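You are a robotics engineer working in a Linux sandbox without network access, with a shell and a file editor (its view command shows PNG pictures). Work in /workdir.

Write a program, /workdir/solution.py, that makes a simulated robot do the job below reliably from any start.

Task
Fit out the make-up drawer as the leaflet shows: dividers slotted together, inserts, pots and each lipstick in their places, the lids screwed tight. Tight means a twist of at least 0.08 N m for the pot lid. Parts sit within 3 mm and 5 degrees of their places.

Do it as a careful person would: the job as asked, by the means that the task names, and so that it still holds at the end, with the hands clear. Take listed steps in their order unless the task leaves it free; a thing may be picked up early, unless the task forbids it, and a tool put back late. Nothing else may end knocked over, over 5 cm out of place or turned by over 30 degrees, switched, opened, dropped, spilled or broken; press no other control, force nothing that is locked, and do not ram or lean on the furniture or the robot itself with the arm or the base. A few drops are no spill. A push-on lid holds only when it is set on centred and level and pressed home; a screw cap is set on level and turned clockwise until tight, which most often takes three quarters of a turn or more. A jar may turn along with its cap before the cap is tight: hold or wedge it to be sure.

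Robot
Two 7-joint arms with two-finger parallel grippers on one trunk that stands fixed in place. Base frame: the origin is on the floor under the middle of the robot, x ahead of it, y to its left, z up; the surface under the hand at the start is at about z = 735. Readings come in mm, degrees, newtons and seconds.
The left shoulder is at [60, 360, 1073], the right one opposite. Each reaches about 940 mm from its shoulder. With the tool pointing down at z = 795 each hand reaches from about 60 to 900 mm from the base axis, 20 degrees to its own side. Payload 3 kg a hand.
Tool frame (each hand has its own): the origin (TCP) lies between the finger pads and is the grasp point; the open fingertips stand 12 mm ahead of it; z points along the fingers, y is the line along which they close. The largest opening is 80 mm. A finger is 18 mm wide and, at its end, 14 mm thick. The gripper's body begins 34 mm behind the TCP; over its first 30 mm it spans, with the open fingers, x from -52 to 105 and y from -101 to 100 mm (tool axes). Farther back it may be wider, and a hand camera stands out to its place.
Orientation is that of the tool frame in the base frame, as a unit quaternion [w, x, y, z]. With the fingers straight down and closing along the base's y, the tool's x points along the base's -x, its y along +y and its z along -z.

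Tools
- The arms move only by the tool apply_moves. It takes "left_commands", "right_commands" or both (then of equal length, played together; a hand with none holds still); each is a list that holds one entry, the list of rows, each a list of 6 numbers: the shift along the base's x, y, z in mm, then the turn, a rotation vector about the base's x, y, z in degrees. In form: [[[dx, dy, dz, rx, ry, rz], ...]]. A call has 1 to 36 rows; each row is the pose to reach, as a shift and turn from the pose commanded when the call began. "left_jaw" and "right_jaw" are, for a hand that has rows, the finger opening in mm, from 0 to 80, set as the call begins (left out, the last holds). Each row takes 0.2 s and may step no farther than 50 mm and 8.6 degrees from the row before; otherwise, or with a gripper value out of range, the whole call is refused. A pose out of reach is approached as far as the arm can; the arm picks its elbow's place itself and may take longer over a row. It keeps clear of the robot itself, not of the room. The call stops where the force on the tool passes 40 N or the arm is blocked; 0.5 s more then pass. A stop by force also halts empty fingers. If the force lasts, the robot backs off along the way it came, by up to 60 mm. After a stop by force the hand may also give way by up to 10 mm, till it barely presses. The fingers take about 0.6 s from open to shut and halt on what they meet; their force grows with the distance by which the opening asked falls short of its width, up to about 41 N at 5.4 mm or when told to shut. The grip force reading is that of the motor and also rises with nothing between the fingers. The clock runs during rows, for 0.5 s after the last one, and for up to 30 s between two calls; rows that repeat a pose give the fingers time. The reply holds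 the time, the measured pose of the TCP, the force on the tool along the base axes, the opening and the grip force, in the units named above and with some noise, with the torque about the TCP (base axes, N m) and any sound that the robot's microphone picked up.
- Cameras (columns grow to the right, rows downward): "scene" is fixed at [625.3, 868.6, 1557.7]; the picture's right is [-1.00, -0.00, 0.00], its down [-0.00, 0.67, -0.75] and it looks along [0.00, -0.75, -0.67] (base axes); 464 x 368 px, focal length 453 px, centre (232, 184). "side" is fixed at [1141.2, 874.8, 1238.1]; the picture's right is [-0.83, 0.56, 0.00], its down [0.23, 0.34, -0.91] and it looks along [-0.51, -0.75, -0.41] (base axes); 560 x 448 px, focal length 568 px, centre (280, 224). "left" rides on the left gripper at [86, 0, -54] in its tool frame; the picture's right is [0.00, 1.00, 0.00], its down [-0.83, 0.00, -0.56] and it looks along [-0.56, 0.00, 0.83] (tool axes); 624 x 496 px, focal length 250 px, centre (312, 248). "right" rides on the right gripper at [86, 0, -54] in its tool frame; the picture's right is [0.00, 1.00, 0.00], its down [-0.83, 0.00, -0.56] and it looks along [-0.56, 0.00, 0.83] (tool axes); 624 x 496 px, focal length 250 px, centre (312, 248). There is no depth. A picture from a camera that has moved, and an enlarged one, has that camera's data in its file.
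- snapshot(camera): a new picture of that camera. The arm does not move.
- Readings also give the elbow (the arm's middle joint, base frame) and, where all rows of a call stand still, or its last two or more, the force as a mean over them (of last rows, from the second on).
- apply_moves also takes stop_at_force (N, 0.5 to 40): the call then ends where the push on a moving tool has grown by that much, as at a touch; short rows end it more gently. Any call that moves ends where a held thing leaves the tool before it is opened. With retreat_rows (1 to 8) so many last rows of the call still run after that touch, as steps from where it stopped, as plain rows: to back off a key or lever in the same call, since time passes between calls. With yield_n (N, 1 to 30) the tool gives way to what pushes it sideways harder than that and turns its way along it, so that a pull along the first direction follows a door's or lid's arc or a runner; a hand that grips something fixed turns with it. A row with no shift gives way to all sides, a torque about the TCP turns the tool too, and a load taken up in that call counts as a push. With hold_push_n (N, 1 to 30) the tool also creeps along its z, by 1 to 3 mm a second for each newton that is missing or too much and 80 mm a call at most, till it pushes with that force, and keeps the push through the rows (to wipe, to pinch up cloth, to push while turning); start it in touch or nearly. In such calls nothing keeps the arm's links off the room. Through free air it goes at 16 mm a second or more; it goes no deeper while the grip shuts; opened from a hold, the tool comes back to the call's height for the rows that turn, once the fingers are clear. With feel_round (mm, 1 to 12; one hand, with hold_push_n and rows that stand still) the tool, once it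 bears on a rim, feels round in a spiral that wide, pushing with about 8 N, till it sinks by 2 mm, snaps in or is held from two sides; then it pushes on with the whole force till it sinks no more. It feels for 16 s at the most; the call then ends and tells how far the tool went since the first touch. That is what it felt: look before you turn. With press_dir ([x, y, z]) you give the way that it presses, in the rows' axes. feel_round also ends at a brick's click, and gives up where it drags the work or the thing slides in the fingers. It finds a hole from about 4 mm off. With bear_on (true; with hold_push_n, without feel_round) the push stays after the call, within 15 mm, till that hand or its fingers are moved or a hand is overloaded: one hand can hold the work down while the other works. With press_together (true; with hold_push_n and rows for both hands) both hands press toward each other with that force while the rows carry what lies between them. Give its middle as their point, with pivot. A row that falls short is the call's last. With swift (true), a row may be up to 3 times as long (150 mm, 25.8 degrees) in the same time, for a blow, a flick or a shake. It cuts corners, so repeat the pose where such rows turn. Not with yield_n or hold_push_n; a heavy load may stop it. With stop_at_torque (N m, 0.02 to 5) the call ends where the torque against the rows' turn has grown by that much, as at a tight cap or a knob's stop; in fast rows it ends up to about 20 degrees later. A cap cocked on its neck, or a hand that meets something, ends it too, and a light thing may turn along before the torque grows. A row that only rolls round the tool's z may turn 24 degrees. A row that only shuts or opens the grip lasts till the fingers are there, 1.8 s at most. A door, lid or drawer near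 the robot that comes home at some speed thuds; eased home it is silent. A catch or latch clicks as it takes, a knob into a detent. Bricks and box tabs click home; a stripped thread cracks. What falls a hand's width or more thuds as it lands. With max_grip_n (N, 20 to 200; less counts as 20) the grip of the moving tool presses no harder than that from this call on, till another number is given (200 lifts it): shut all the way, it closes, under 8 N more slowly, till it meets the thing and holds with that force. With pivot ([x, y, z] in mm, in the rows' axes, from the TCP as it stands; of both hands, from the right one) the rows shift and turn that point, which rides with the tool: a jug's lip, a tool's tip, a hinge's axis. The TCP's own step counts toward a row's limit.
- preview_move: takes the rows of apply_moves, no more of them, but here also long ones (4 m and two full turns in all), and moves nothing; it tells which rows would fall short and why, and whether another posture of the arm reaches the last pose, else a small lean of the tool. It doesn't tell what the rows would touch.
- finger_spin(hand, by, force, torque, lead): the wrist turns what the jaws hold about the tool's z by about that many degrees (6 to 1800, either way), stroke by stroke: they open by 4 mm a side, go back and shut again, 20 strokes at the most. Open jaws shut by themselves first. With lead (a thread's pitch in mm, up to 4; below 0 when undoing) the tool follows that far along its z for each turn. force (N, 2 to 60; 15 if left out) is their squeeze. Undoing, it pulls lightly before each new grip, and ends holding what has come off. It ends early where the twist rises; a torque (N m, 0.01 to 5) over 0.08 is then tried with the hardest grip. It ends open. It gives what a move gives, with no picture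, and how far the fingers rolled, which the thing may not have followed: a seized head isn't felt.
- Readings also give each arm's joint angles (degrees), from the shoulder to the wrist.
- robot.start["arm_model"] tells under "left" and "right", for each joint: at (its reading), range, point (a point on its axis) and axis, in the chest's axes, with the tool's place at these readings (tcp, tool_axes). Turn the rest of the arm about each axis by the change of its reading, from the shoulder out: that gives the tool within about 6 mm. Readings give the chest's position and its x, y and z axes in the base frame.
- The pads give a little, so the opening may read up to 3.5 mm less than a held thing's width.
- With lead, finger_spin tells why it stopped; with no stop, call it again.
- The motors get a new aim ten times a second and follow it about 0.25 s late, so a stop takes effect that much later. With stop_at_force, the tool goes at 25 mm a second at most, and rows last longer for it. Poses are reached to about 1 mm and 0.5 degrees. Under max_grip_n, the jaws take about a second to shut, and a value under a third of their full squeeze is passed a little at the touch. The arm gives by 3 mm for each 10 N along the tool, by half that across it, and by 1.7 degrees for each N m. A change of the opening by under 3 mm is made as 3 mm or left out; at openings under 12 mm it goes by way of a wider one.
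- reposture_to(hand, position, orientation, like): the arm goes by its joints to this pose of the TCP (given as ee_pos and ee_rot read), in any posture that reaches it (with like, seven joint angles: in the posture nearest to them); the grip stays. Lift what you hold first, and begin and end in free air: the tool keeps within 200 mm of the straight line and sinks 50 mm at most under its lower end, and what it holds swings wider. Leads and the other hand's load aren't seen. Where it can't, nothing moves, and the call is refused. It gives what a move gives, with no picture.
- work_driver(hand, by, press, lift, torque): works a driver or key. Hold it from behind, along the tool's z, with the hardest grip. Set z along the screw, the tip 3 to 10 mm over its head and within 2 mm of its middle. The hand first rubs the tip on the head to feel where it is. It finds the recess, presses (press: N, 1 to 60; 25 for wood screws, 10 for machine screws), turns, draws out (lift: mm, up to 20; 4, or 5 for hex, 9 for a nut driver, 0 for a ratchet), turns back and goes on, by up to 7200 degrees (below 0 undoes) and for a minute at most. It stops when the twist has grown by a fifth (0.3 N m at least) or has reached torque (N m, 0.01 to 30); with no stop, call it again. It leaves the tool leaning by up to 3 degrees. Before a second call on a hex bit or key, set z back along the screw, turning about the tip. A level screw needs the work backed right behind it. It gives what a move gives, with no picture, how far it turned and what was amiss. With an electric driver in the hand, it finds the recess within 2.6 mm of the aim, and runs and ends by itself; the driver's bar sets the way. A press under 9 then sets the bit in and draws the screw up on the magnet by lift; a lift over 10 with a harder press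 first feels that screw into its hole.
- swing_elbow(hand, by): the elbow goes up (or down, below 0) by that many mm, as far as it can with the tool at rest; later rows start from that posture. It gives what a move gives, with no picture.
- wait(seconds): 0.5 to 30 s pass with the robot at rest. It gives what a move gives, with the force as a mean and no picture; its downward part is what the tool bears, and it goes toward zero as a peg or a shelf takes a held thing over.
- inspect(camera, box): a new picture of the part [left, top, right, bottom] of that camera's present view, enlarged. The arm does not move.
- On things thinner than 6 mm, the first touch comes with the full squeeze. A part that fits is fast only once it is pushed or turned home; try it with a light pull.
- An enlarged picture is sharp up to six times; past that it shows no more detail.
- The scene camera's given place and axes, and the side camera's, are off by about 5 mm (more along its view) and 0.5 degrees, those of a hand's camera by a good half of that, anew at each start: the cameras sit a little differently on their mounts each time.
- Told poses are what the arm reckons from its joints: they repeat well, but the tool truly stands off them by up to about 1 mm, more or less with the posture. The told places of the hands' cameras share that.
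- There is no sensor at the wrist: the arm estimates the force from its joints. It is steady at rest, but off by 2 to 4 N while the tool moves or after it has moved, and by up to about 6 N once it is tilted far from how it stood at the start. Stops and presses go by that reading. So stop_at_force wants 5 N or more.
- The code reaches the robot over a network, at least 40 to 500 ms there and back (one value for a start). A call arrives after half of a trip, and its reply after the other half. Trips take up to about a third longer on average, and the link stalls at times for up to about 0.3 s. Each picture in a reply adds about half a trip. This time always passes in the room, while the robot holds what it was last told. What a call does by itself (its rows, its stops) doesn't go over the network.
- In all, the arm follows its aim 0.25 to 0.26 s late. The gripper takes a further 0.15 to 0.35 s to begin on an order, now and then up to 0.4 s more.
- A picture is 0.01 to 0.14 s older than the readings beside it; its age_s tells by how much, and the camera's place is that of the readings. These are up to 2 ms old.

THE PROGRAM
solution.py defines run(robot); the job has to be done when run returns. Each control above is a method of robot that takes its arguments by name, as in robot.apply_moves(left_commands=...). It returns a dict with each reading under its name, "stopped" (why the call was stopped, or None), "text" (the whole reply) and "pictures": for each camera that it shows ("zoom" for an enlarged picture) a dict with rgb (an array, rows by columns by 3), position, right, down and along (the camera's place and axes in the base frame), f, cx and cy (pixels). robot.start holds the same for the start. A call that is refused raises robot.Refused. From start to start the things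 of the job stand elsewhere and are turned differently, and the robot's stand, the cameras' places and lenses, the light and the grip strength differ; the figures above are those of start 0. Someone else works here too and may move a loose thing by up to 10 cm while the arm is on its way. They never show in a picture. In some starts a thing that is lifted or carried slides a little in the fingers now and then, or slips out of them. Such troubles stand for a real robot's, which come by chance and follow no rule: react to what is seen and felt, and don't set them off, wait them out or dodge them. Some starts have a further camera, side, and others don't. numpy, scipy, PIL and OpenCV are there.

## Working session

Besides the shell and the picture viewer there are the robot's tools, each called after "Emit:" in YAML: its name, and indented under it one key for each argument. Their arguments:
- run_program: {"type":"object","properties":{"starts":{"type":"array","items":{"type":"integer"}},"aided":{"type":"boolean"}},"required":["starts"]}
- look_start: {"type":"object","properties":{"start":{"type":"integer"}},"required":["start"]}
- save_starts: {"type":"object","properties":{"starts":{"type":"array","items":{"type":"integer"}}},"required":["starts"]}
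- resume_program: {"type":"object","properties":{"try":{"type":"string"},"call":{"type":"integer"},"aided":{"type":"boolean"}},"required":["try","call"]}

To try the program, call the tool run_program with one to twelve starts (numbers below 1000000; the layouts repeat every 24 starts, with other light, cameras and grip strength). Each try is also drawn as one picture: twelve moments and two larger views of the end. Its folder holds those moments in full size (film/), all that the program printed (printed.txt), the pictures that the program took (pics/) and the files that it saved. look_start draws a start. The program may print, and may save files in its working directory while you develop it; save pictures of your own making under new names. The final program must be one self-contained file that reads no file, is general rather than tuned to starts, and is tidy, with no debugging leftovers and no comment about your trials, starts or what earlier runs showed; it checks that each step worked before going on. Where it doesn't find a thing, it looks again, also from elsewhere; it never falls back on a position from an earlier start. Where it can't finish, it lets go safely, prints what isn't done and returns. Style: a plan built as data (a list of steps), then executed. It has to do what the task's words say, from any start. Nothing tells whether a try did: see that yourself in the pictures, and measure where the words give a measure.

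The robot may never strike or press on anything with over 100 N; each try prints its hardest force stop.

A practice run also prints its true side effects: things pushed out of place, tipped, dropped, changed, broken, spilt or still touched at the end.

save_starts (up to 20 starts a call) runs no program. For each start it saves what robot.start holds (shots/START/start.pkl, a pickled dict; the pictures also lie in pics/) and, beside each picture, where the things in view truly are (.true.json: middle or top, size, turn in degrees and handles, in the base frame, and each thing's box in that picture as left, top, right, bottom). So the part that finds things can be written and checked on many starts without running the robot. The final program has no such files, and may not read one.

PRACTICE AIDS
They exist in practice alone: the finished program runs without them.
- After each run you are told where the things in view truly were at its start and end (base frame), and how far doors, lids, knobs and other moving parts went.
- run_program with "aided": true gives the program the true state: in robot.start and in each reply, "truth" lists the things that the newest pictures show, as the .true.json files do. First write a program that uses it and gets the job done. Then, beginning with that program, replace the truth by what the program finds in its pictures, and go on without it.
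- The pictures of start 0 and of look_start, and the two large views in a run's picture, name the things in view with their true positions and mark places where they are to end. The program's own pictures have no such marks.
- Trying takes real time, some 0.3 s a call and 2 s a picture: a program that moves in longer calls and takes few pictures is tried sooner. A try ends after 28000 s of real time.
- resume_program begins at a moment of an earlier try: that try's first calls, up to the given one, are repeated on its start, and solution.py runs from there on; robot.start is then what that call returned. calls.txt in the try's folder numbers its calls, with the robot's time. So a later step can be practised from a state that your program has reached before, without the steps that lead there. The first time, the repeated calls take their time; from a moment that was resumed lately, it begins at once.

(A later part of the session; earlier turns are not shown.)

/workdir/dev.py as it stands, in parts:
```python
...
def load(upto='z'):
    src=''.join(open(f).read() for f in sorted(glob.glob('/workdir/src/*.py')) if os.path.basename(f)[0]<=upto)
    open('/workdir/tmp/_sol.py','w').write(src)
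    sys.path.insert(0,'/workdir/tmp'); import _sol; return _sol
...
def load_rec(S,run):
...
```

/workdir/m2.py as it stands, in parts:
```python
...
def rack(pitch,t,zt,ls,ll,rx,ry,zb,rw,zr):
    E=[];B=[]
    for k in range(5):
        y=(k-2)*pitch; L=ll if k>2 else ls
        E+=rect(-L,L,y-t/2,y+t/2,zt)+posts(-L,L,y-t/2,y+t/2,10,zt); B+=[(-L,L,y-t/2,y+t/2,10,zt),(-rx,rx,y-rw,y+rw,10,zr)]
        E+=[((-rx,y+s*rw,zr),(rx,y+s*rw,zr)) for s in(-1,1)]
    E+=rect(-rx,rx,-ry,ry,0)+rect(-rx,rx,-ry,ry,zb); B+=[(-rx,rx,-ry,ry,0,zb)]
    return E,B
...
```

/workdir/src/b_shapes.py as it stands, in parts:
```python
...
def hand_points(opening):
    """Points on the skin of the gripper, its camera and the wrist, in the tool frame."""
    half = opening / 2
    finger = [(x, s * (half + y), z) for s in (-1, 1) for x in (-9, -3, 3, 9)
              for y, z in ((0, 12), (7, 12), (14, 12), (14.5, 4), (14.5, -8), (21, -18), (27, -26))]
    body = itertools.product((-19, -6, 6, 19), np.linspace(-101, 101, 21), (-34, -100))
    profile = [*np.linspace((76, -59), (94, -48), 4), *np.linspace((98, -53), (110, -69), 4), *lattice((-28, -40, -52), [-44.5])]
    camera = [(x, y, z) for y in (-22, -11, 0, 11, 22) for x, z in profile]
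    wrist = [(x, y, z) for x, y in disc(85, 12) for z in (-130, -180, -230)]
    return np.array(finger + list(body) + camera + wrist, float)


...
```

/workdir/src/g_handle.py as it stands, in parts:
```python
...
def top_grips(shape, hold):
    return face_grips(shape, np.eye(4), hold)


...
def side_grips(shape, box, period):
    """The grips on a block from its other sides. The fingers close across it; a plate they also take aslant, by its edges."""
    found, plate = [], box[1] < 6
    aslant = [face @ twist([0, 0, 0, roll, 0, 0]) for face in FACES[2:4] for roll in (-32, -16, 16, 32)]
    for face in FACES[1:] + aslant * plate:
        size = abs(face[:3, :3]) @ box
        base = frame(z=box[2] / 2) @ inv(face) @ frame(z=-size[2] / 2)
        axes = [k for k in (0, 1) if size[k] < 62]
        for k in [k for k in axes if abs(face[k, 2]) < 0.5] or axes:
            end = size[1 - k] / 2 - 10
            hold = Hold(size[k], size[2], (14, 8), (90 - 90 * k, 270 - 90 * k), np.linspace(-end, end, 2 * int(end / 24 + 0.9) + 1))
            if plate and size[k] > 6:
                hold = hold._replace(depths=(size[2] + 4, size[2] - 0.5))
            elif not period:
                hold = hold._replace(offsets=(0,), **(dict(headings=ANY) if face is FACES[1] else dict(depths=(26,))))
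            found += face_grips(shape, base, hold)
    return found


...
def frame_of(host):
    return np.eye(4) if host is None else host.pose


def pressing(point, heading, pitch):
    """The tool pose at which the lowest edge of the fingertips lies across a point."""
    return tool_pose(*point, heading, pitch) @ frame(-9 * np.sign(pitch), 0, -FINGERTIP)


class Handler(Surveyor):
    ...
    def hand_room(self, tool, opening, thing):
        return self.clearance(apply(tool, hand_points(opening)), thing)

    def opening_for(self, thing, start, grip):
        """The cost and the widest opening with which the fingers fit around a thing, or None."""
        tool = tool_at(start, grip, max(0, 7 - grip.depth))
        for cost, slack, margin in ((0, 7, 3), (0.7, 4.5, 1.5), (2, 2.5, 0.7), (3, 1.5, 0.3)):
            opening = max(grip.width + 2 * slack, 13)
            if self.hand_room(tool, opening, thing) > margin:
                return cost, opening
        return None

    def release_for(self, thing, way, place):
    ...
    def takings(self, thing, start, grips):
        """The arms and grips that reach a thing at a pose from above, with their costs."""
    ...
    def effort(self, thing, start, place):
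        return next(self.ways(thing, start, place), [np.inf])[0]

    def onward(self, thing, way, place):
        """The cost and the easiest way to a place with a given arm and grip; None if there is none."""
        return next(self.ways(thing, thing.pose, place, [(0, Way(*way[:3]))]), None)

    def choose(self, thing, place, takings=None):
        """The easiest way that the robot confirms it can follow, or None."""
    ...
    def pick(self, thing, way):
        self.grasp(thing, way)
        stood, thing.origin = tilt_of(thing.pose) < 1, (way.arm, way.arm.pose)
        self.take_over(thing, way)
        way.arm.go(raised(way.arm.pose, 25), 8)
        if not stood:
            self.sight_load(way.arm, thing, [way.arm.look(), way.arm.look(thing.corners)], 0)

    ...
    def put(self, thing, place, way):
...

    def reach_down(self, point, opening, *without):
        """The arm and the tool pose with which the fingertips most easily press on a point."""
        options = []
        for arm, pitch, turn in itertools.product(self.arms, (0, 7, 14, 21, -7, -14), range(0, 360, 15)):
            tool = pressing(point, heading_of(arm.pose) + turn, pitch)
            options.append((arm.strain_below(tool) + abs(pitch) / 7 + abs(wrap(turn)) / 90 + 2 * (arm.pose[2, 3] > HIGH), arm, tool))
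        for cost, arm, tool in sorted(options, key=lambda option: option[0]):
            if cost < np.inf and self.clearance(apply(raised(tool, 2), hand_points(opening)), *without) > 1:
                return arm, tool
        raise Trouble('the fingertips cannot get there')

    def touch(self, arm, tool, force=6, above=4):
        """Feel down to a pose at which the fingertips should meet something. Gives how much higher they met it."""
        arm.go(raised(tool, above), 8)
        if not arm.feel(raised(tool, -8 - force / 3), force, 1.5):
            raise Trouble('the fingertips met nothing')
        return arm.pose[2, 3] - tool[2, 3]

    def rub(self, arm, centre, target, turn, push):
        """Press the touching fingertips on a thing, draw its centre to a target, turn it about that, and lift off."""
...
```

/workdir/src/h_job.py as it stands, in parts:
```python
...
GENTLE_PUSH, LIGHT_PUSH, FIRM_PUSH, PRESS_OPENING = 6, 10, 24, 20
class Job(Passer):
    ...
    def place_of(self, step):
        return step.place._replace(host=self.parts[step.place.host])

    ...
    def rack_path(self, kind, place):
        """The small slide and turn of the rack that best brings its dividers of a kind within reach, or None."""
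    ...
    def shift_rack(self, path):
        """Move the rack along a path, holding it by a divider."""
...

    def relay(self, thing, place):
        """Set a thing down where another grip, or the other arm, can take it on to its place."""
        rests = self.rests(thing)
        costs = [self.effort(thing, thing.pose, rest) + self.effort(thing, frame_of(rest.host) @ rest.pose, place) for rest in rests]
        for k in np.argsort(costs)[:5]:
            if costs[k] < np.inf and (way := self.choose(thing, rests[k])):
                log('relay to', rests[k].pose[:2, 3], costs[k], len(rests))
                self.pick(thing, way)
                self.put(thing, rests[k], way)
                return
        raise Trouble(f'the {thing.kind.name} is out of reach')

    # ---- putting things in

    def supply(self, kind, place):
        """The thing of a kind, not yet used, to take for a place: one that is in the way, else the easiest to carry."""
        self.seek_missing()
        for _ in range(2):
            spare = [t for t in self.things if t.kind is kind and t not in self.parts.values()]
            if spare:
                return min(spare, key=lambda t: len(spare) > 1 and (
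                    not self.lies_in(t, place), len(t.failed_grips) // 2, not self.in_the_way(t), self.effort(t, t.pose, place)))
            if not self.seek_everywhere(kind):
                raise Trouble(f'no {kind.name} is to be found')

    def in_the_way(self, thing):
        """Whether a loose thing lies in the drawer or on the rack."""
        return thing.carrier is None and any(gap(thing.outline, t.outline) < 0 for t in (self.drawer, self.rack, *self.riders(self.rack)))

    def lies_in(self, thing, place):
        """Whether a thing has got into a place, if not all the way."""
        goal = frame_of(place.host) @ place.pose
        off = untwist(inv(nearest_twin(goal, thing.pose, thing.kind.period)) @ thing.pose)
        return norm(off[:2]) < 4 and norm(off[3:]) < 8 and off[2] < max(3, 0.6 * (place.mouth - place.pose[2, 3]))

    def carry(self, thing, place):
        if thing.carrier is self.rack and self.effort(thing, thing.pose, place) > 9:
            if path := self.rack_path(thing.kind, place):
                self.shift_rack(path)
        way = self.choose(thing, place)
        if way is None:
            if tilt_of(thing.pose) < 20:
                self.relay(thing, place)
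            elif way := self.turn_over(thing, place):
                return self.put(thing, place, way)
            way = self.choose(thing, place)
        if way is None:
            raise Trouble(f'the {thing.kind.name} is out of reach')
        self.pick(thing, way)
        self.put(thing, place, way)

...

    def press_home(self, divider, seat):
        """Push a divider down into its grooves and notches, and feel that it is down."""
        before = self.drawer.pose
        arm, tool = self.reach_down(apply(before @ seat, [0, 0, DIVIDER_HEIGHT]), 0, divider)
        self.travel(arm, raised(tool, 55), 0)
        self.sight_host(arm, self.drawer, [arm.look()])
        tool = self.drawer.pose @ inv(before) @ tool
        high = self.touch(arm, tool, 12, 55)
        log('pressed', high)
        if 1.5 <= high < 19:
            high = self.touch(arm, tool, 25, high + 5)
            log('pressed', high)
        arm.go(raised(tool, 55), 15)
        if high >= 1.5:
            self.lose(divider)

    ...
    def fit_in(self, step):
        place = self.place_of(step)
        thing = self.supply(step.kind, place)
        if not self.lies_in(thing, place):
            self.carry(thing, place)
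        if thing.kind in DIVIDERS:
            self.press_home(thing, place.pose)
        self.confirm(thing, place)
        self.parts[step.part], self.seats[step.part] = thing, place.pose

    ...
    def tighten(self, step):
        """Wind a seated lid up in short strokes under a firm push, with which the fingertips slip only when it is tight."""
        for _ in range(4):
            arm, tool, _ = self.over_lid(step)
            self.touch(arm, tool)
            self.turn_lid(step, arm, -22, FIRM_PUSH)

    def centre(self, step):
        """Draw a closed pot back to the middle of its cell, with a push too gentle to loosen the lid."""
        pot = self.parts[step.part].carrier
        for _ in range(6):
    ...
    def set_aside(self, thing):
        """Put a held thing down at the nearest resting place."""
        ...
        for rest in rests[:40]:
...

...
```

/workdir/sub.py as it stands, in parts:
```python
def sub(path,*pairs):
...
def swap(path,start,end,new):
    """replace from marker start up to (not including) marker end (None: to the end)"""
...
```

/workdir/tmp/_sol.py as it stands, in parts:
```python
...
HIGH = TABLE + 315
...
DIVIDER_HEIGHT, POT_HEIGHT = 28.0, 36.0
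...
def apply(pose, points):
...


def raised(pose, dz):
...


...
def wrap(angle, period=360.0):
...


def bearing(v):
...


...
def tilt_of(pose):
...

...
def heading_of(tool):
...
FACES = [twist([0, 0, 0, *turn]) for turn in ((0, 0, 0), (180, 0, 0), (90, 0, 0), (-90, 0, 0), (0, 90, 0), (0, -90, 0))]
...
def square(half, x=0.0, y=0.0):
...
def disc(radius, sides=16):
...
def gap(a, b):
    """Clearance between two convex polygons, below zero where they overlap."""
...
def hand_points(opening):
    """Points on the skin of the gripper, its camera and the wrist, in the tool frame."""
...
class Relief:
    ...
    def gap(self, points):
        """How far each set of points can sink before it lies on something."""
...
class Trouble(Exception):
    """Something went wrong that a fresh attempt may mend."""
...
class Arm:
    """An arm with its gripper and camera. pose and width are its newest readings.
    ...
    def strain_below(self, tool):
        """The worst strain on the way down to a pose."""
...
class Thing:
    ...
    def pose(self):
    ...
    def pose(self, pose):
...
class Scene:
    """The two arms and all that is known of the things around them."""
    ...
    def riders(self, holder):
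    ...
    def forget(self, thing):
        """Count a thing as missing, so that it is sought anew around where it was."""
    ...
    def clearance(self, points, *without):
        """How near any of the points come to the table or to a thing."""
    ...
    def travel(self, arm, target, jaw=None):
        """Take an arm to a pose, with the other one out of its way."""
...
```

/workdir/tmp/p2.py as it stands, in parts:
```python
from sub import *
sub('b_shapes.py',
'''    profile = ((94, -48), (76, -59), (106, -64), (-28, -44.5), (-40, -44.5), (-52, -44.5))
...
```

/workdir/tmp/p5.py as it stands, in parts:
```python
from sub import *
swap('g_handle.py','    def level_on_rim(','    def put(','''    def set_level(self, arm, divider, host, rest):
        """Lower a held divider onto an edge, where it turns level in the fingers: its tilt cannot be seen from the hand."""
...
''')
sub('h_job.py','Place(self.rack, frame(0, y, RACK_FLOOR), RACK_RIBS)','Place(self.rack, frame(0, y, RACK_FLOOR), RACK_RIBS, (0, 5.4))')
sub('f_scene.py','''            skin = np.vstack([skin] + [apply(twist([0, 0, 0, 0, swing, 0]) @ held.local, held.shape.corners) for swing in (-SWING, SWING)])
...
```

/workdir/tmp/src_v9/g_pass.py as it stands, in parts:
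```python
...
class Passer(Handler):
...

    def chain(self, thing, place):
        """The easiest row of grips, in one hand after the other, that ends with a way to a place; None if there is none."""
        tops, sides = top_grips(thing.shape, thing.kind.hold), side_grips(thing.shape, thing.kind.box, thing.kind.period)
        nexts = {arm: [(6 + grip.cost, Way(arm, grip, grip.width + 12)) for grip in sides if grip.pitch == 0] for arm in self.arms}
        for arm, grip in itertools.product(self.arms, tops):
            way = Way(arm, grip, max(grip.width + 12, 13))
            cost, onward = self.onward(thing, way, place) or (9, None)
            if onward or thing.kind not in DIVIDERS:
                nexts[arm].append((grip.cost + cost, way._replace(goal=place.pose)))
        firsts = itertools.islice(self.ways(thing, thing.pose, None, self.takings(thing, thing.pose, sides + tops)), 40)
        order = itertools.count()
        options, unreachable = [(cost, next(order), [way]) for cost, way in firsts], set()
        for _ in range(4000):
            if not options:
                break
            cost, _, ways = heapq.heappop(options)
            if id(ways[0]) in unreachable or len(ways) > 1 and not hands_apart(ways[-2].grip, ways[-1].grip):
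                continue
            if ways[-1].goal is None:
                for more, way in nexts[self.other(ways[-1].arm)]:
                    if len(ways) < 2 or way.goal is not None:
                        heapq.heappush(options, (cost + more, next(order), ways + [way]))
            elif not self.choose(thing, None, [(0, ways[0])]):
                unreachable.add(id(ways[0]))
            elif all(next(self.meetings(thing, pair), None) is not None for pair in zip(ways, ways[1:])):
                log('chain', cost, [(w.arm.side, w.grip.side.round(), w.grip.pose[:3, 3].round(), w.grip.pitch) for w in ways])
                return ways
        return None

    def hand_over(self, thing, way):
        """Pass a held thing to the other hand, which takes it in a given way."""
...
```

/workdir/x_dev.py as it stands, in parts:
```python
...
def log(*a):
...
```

View /workdir/tmp/a.png

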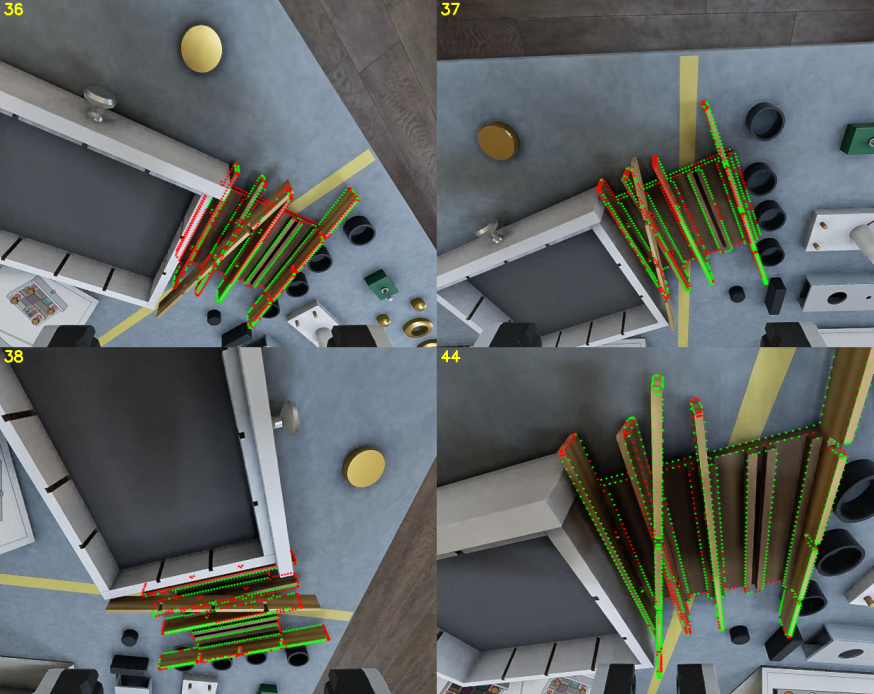

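```bash
cd /workdir; cat > tmp/p6.py <<'EOF'
from sub import *
sub('g_handle.py','''    """The grips on a block from its other sides. The fingers close across it; a plate they also take aslant, by its edges."""
''','''    """The grips on a block from its other sides. A plate can also be taken from above anywhere along it, or aslant by its edges."""
''','''    for face in FACES[1:] + aslant * plate:
''','''    for face in FACES + aslant if plate else FACES[1:]:
''')
swap('h_job.py','    def relay(','    # ---- putting things in','''    def relay(self, thing, place):
        """Set an upright thing down where another grip, or the other arm, can take it on to its place. Tells whether it did."""
        rests = self.rests(thing) if tilt_of(thing.pose) < 20 and self.effort(thing, thing.pose, None) < np.inf else []
        costs = [self.effort(thing, thing.pose, rest) + self.effort(thing, frame_of(rest.host) @ rest.pose, place) for rest in rests]
        for k in np.argsort(costs)[:5]:
            if costs[k] < np.inf and (way := self.choose(thing, rests[k])):
                log('relay to', rests[k].pose[:2, 3], costs[k], len(rests))
                self.pick(thing, way)
                self.put(thing, rests[k], way)
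                return True
        return False

    def turn_over(self, thing, place):
        """Pass a thing from hand to hand into a grip from above, and put it in its place or aside. Tells whether it did."""
        ways = self.chain(thing, place)
        if ways:
            self.pick(thing, ways[0])
            for way in ways[1:]:
                self.hand_over(thing, way)
            if onward := self.onward(thing, thing.way, place):
                self.put(thing, place, onward[1])
            else:
                self.set_aside(thing)
        return bool(ways)

    def draw_out(self, thing):
        """Drag a thing that the fingers cannot get around into the open, with the fingertips pressed on top of it."""
        skin, middle = apply(raised(thing.pose, 1), thing.shape.skin[0]), apply(thing.pose, thing.shape.middle)[:2]
        arm, tool = self.reach_down([*middle, skin[norm(skin[:, :2] - middle, axis=1) < 16, 2].max() - 1], 0, thing)
        hand, room = apply(raised(tool, 2), hand_points(0)), min(self.clearance(skin, thing), 0) - 0.5
        lengthwise = frame(yaw=bearing(thing.pose[:, thing.shape.size.argmax()]))
        shifts = [apply(lengthwise, [x, y, 0]) for distance in (25, 45, 70) for x, y in disc(distance, 12)]
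        for shift in sorted(shifts, key=lambda shift: norm(shift) + gap(square(1, *middle + shift[:2]), self.table) / 4):
            path, end = np.linspace(0, shift, 25)[:, None], frame(*shift) @ thing.pose
            if (self.clearance(np.vstack(skin + path), thing) > room and self.clearance(np.vstack(hand + path), thing) > 1
                    and arm.strain_below(frame(*shift) @ tool) < np.inf and next(self.first_grips(thing, end), None)):
                log('nudge', thing.kind.name, shift)
                self.travel(arm, raised(tool, 40), 0)
                self.touch(arm, tool, above=10)
                self.rub(arm, middle, middle + shift[:2], 0, GENTLE_PUSH)
                thing.pose = end
                self.forget(thing)
                return
        raise Trouble(f'the fingers cannot get at the {thing.kind.name}')

''')
swap('h_job.py','    def carry(','    def press_home(','''    def carry(self, thing, place):
        """Bring a thing to its place, or at least to where it is easier to take."""
        if thing.carrier is self.rack and self.effort(thing, thing.pose, place) > 9:
            if path := self.rack_path(thing.kind, place):
                self.shift_rack(path)
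        if thing.carrier is None and len(thing.failed_grips) > 3:
            self.draw_out(thing)
        elif way := self.choose(thing, place):
            self.pick(thing, way)
            self.put(thing, place, way)
        elif not self.relay(thing, place) and not self.turn_over(thing, place):
            self.draw_out(thing)

''')
sub('h_job.py','''        thing = self.supply(step.kind, place)
        if not self.lies_in(thing, place):
            self.carry(thing, place)
''','''        for _ in range(4):
            thing = self.supply(step.kind, place)
            if self.lies_in(thing, place):
                break
            self.carry(thing, place)
        else:
            raise Trouble(f'the {thing.kind.name} has not got to its place')
''')
sub('g_pass.py','''    def chain(self, thing, place):
''','''    def first_grips(self, thing, start):
        """The ways to take a thing at a pose by any of its sides, the easiest first."""
        grips = side_grips(thing.shape, thing.kind.box, thing.kind.period) + top_grips(thing.shape, thing.kind.hold)
        return self.ways(thing, start, None, self.takings(thing, start, grips))

    def chain(self, thing, place):
''','''        firsts = itertools.islice(self.ways(thing, thing.pose, None, self.takings(thing, thing.pose, sides + tops)), 40)
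        order = itertools.count()
''','''        firsts, order = itertools.islice(self.first_grips(thing, thing.pose), 40), itertools.count()
''')
EOF
PYTHONPATH=. python3 tmp/p6.py; cat > t48.py <<'EOF'
"""offline: what would carry() do for dividers in assorted fallen poses"""
from dev import *; S=load(); import time
S.log=lambda *a: print('   ',*a) if a[0] in('nudge','chain') and V else None
V=False
d,view,scene=load_rec(S,sys.argv[1])
S.Arm.reaches=lambda s,w: True; S.Scene.park=lambda s,a: None
class Done(Exception): pass
def stop(s,*a,**k): raise Done()
S.Scene.travel=stop
frame,twist=S.frame,S.twist
for mark,slot in (('s1',35),('s1',70),('s3',0),('s3',-35),('s3',-70)):
  for name,local in (('trough+',frame(0,slot+20.7,18.6)@twist([0,0,0,-59,0,0])),('trough-',frame(0,slot-20.7,18.6)@twist([0,0,0,59,0,0])),('upright',frame(0,slot+12,24)),('flat rib',frame(0,slot+4,20.5)@twist([0,0,0,90,0,0]))):
    sc=scene(mark)
    for a in sc.arms: a.pose=a.parking
    t=[t for t in sc.riders(sc.rack) if abs(t.local[1,3]-slot)<1][0]
    t.carrier=None; t.pose=sc.rack.pose@local@frame(z=-14)
    place=sc.place_of([s for s in S.PLAN if s.kind is t.kind][0]); t0=time.time()
    w=sc.choose(t,place); r='direct'
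    if not w:
        try: r=sc.relay(t,place)
        except Done: r='relay'
        if not r:
            c=sc.chain(t,place); r=c and f'chain{len(c)}'
        if not r:
            V=True
            try: sc.draw_out(t)
            except Done: r='nudge'
            except S.Trouble as e: r='NONE '+str(e)
            V=False
    print(t.kind.name,slot,name,r,round(time.time()-t0,1))
EOF
python3 t48.py 056_start44 2>&1 | cut -c1-150
```

```text
way long divider left cost 0.0 at [-119.5     0.69   13.57] pitch 0 stretch [695] 39.87 None None
chain 8.18 [('left', array([ 0., -1.,  1.]), array([-120.,    1.,   14.]), 0), ('right', array([0., 0., 1.]), array([45., -0., 23.]), 0)]
long divider 35 trough+ chain2 2.4
way long divider left cost 0.0 at [-119.5    -0.69   13.57] pitch 0 stretch [659] 39.87 None None
chain 6.46 [('left', array([0., 1., 1.]), array([-120.,   -1.,   14.]), 0), ('right', array([0., 0., 1.]), array([45., -0., 23.]), 0)]
long divider 35 trough- chain2 1.1
way long divider left cost 0.0 at [-95.6   0.   32.3] pitch 0 stretch [697] 13 None None
chain 13.98 [('left', array([0., 0., 1.]), array([-96.,   0.,  32.]), 0), ('right', array([0., 0., 1.]), array([46., -0., 25.]), 14)]
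long divider 35 upright chain2 0.7
nudge long divider [-24.15  -6.47   0.  ]
long divider 35 flat rib nudge 1.4
way long divider left cost 0.0 at [-119.64   -0.16   14.1 ] pitch 7 stretch [708] 39.87 None None
chain 9.83 [('left', array([ 0., -1.,  1.]), array([-120.,   -0.,   14.]), 7), ('right', array([0., 0., 1.]), array([45., -0., 23.]), 0)]
long divider 70 trough+ chain2 1.4
way long divider left cost 0.0 at [-119.5    -0.69   13.57] pitch 0 stretch [685] 39.87 None None
chain 7.7 [('left', array([0., 1., 1.]), array([-120.,   -1.,   14.]), 0), ('right', array([0., 0., 1.]), array([45., -0., 23.]), 0)]
long divider 70 trough- chain2 0.9
way long divider left cost 10.28 at [-46.78   0.    26.09] pitch 28 stretch [706, 600] 13.0 13 0.0
long divider 70 upright direct 0.0
way long divider left cost 0.0 at [-119.5    6.3   14. ] pitch 0 stretch [705] 37.0 None None
chain 9.15 [('left', array([0., 1., 0.]), array([-120.,    6.,   14.]), 0), ('right', array([0., 0., 1.]), array([-45.,   0.,  23.]), 0)]
long divider 70 flat rib chain2 1.3
way short divider left cost 0.0 at [-87.5   -3.13  15.95] pitch 0 stretch [655] 39.87 None None
chain 11.09 [('left', array([ 0., -1.,  1.]), array([-88.,  -3.,  16.]), 0), ('right', array([1., 0., 0.]), array([96.,  0., 14.]), 0), ('left', array
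short divider 0 trough+ chain3 2.8
way short divider left cost 0.0 at [-87.5    6.75  15.93] pitch 0 stretch [659] 42.02 None None
way short divider left cost 0.0 at [-87.5    6.75  15.93] pitch 0 stretch [659] 42.02 None None
chain 12.67 [('left', array([0., 1., 0.]), array([-88.,   7.,  16.]), 0), ('right', array([1., 0., 0.]), array([96., -0., 14.]), 0), ('left', array([0
short divider 0 trough- chain3 1.7
way short divider left cost 4.95 at [-12.46   0.    24.31] pitch 7 stretch [697, 612] 13.0 13 15.0
short divider 0 upright direct 0.0
way short divider left cost 0.0 at [-87.5   6.3  14. ] pitch 0 stretch [647] 37.0 None None
chain 10.28 [('left', array([0., 1., 0.]), array([-88.,   6.,  14.]), 0), ('right', array([1., 0., 0.]), array([96.,  0., 14.]), 0), ('left', array([0
short divider 0 flat rib chain3 1.8
way short divider left cost 0.0 at [-87.5   -3.13  15.95] pitch 0 stretch [643] 39.87 None None
chain 11.1 [('left', array([ 0., -1.,  1.]), array([-88.,  -3.,  16.]), 0), ('right', array([1., 0., 0.]), array([96.,  0., 14.]), 0), ('left', array(
short divider -35 trough+ chain3 2.7
short divider -35 trough- NONE the fingers cannot get at the short divider 1.9
nudge short divider [-23.19   9.35   0.  ]
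short divider -35 upright nudge 0.7
nudge short divider [ 15.41 -19.69   0.  ]
short divider -35 flat rib nudge 4.7
short divider -70 trough+ NONE the fingers cannot get at the short divider 6.1
way short divider left cost 0.0 at [-87.5    3.13  15.95] pitch 0 stretch [620] 39.87 None None
way short divider left cost 0.0 at [-87.5    3.13  15.95] pitch 0 stretch [620] 39.87 None None
chain 11.3 [('left', array([0., 1., 1.]), array([-88.,   3.,  16.]), 0), ('right', array([1., 0., 0.]), array([96., -0., 14.]), 0), ('left', array([0.
short divider -70 trough- chain3 2.5
way short divider left cost 0.0 at [-65.62   0.    32.3 ] pitch 0 stretch [647] 13 None None
chain 14.05 [('left', array([0., 0., 1.]), array([-66.,   0.,  32.]), 0), ('right', array([-1.,  0.,  0.]), array([-96.,   0.,  14.]), 0), ('left', ar
short divider -70 upright chain3 1.7
nudge short divider [ 15.41 -19.69   0.  ]
short divider -70 flat rib nudge 2.9
```

```bash
cd /workdir; cat > tmp/p7.py <<'EOF'
from sub import *
sub('g_handle.py','''            if self.hand_room(tool, opening, thing) > margin:
                return cost, opening
''','''            if self.hand_room(tool, opening, thing) > margin:
                shuts = all(self.hand_room(tool, width, thing) > 0 for width in np.arange(grip.width + 2, opening, 6))
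                return (cost, opening) if shuts else None
''')
sub('b_shapes.py','((0, 12), (7, 12), (14, 12), (14.5, 4), (14.5, -8), (21, -18), (27, -26))','((0, -4), (0, 4), (0, 12), (7, 12), (14, 12), (14.5, 4), (14.5, -8), (21, -18), (27, -26))')
EOF
PYTHONPATH=. python3 tmp/p7.py; cat >> t48.py <<'EOF'
    if r.startswith('NONE') and len(sys.argv)>2:
        self=sc; thing=t; apply,raised,norm=S.apply,S.raised,np.linalg.norm
        skin, middle = apply(raised(thing.pose, 1), thing.shape.skin[0]), apply(thing.pose, thing.shape.middle)[:2]
        arm, tool = self.reach_down([*middle, skin[norm(skin[:, :2] - middle, axis=1) < 16, 2].max() - 1], 0, thing)
        hand, room = apply(raised(tool, 2), S.hand_points(0)), min(self.clearance(skin, thing), 0) - 0.5
        for dd in (-70,-45,-25,25,45,70):
            shift=thing.pose[:3,0]*dd; path, end = np.linspace(0, shift, 25)[:, None], frame(*shift) @ thing.pose
            print('     ',dd,round(room,1),round(self.clearance(np.vstack(skin + path), thing),1),round(self.clearance(np.vstack(hand + path), thing),1),arm.strain_below(frame(*shift) @ tool),bool(next(self.first_grips(thing, end), None)))
EOF
sed -i 's/^S.log=.*/import builtins; builtins.log=S.log=lambda *a: print("   ",*a) if a[0] in("nudge",) else None/' t48.py; sed -i 's/^d,view,scene=load_rec(S,sys.argv\[1\])/d,view,scene=load_rec(S,sys.argv[1]); S.log=builtins.log/' t48.py; python3 t48.py 056_start44 1 2>&1 | cut -c1-150
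```

```text
long divider 35 trough+ NONE the fingertips cannot get there 2.0
Traceback (most recent call last):
  File "/workdir/t48.py", line 34, in <module>
    arm, tool = self.reach_down([*middle, skin[norm(skin[:, :2] - middle, axis=1) < 16, 2].max() - 1], 0, thing)
                ~~~~~~~~~~~~~~~^^^^^^^^^^^^^^^^^^^^^^^^^^^^^^^^^^^^^^^^^^^^^^^^^^^^^^^^^^^^^^^^^^^^^^^^^^^^^^^^^
  File "/workdir/tmp/_sol.py", line 1754, in reach_down
    raise Trouble('the fingertips cannot get there')
_sol.Trouble: the fingertips cannot get there
```

```bash
cd /workdir; cat > tmp/p8.py <<'EOF'
from sub import *
swap('g_handle.py','    def reach_down(','    def touch(','''    def reach_down(self, points, thing, shift=(0, 0, 0)):
        """The arm and the tool pose with which the shut fingertips most easily press on a thing at one of some points,
        with room to draw it along by a shift; None if there is none."""
        options, path = [], np.linspace(0, shift, int(norm(shift) / 3) + 1)[:, None] + [0, 0, 2]
        for point, arm, pitch, turn in itertools.product(points, self.arms, (0, 7, 14, 21, -7, -14), range(0, 360, 15)):
            tool = pressing(point, heading_of(arm.pose) + turn, pitch)
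            strain = max(arm.strain_below(tool), arm.strain(frame(*shift) @ tool))
            options.append((strain + abs(pitch) / 7 + abs(wrap(turn)) / 90 + 2 * (arm.pose[2, 3] > HIGH), arm, tool))
        for cost, arm, tool in sorted(options, key=lambda option: option[0]):
            if cost < np.inf and self.clearance(np.vstack(apply(tool, hand_points(0)) + path), thing) > 1:
                return arm, tool
        return None

''')
swap('h_job.py','    def draw_out(','    # ---- putting things in','''    def draw_out(self, thing):
        """Drag a thing that the fingers cannot get around into the open, with the fingertips pressed on top of it."""
        skin, middle = apply(raised(thing.pose, 1), thing.shape.skin[0]), apply(thing.pose, thing.shape.middle)
        lengthwise = frame(yaw=bearing(thing.pose[:, thing.shape.size.argmax()]))
        spots = [(middle + lengthwise[:3, 0] * share * thing.shape.size.max())[:2] for share in (0, -0.2, 0.2)]
        tops = [(*spot, skin[norm(skin[:, :2] - spot, axis=1) < 16, 2].max() - 1) for spot in spots]
        shifts = [apply(lengthwise, [x, y, 0]) for distance in (25, 45, 70) for x, y in disc(distance, 12)]
        room = min(self.clearance(skin, thing), 0) - 0.5
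        for shift in sorted(shifts, key=lambda shift: norm(shift) + gap(square(1, *(middle + shift)[:2]), self.table) / 4):
            end, swept = frame(*shift) @ thing.pose, np.vstack(skin + np.linspace(0, shift, 25)[:, None])
            if self.clearance(swept, thing) > room and any(self.first_grips(thing, end)) and (press := self.reach_down(tops, thing, shift)):
                log('nudge', thing.kind.name, shift)
                arm, tool = press
                self.travel(arm, raised(tool, 40), 0)
                self.touch(arm, tool, above=10)
                self.rub(arm, middle[:2], (middle + shift)[:2], 0, GENTLE_PUSH)
                thing.pose = end
                self.forget(thing)
                return
        raise Trouble(f'the fingers cannot get at the {thing.kind.name}')

''')
sub('h_job.py','''        before = self.drawer.pose
        arm, tool = self.reach_down(apply(before @ seat, [0, 0, DIVIDER_HEIGHT]), 0, divider)
''','''        before = self.drawer.pose
        press = self.reach_down(apply(before @ seat, [[0, 0, DIVIDER_HEIGHT]]), divider)
        if press is None:
            raise Trouble(f'the fingertips cannot get at the {divider.kind.name}')
        arm, tool = press
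''','''        """Whether a loose thing lies in the drawer or on the rack."""
        return thing.carrier is None and any(gap(thing.outline, t.outline) < 0 for t in (self.drawer, self.rack, *self.riders(self.rack)))
''','''        """Whether a loose thing lies in the drawer or on the rack, and can be taken from there."""
        below = (self.drawer, self.rack, *self.riders(self.rack)) * (thing.carrier is None)
        return any(gap(thing.outline, t.outline) < 0 for t in below) and any(self.first_grips(thing, thing.pose))
''')
EOF
PYTHONPATH=. python3 tmp/p8.py; python3 - <<'EOF'
s=open('t48.py').read(); i=s.index("    if r.startswith('NONE')")
open('t48.py','w').write(s[:i]+'''    if r.startswith('NONE') and len(sys.argv)>2:
        self=sc; thing=t; apply,raised,norm=S.apply,S.raised,np.linalg.norm
        skin, middle = apply(raised(thing.pose, 1), thing.shape.skin[0]), apply(thing.pose, thing.shape.middle)[:2]
        top=[*middle, skin[norm(skin[:, :2] - middle, axis=1) < 16, 2].max() - 1]
        room = min(self.clearance(skin, thing), 0) - 0.5
        for dd in (-70,-45,-25,25,45,70):
            shift=thing.pose[:3,0]*dd; path, end = np.linspace(0, shift, 25)[:, None], frame(*shift) @ thing.pose
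            print('     ',dd,round(room,1),round(self.clearance(np.vstack(skin + path), thing),1),bool(self.reach_down([top],thing,shift)),any(self.first_grips(thing, end)))
''')
EOF
python3 t48.py 056_start44 1 2>&1 | cut -c1-150
```

```text
long divider 35 trough+ NONE the fingers cannot get at the long divider 5.4
      -70 -0.7 -0.2 False True
      -45 -0.7 -0.2 False True
      -25 -0.7 -0.2 False True
      25 -0.7 -0.2 False False
      45 -0.7 -0.2 False False
      70 -0.7 -0.2 False False
long divider 35 trough- chain2 1.0
long divider 35 upright chain2 0.7
    nudge long divider [-24.15  -6.47   0.  ]
long divider 35 flat rib nudge 1.3
long divider 70 trough+ chain2 1.3
    nudge long divider [-17.67  17.68   0.  ]
long divider 70 trough- nudge 0.7
long divider 70 upright direct 0.0
long divider 70 flat rib chain2 1.3
short divider 0 trough+ chain3 2.6
    nudge short divider [-23.19   9.35   0.  ]
short divider 0 trough- nudge 1.3
short divider 0 upright direct 0.0
short divider 0 flat rib chain3 1.7
    nudge short divider [-64.92  26.17   0.  ]
short divider -35 trough+ nudge 10.6
short divider -35 trough- NONE the fingers cannot get at the short divider 4.0
      -70 -0.7 -6.0 True True
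      -45 -0.7 -6.0 True False
      -25 -0.7 -5.5 True False
      25 -0.7 -0.2 True False
      45 -0.7 -0.2 False False
      70 -0.7 -0.2 False False
    nudge short divider [-23.19   9.35   0.  ]
short divider -35 upright nudge 0.7
    nudge short divider [-23.19   9.35   0.  ]
short divider -35 flat rib nudge 3.8
short divider -70 trough+ NONE the fingers cannot get at the short divider 10.4
      -70 -0.7 -1.3 True False
      -45 -0.7 -1.3 True False
      -25 -0.7 -0.2 True False
      25 -0.7 -0.2 False False
      45 -0.7 -0.2 False False
      70 -0.7 -0.2 False False
    nudge short divider [-23.19   9.35   0.  ]
short divider -70 trough- nudge 2.1
short divider -70 upright chain3 1.6
    nudge short divider [24.75  3.5   0.  ]
short divider -70 flat rib nudge 3.2
```

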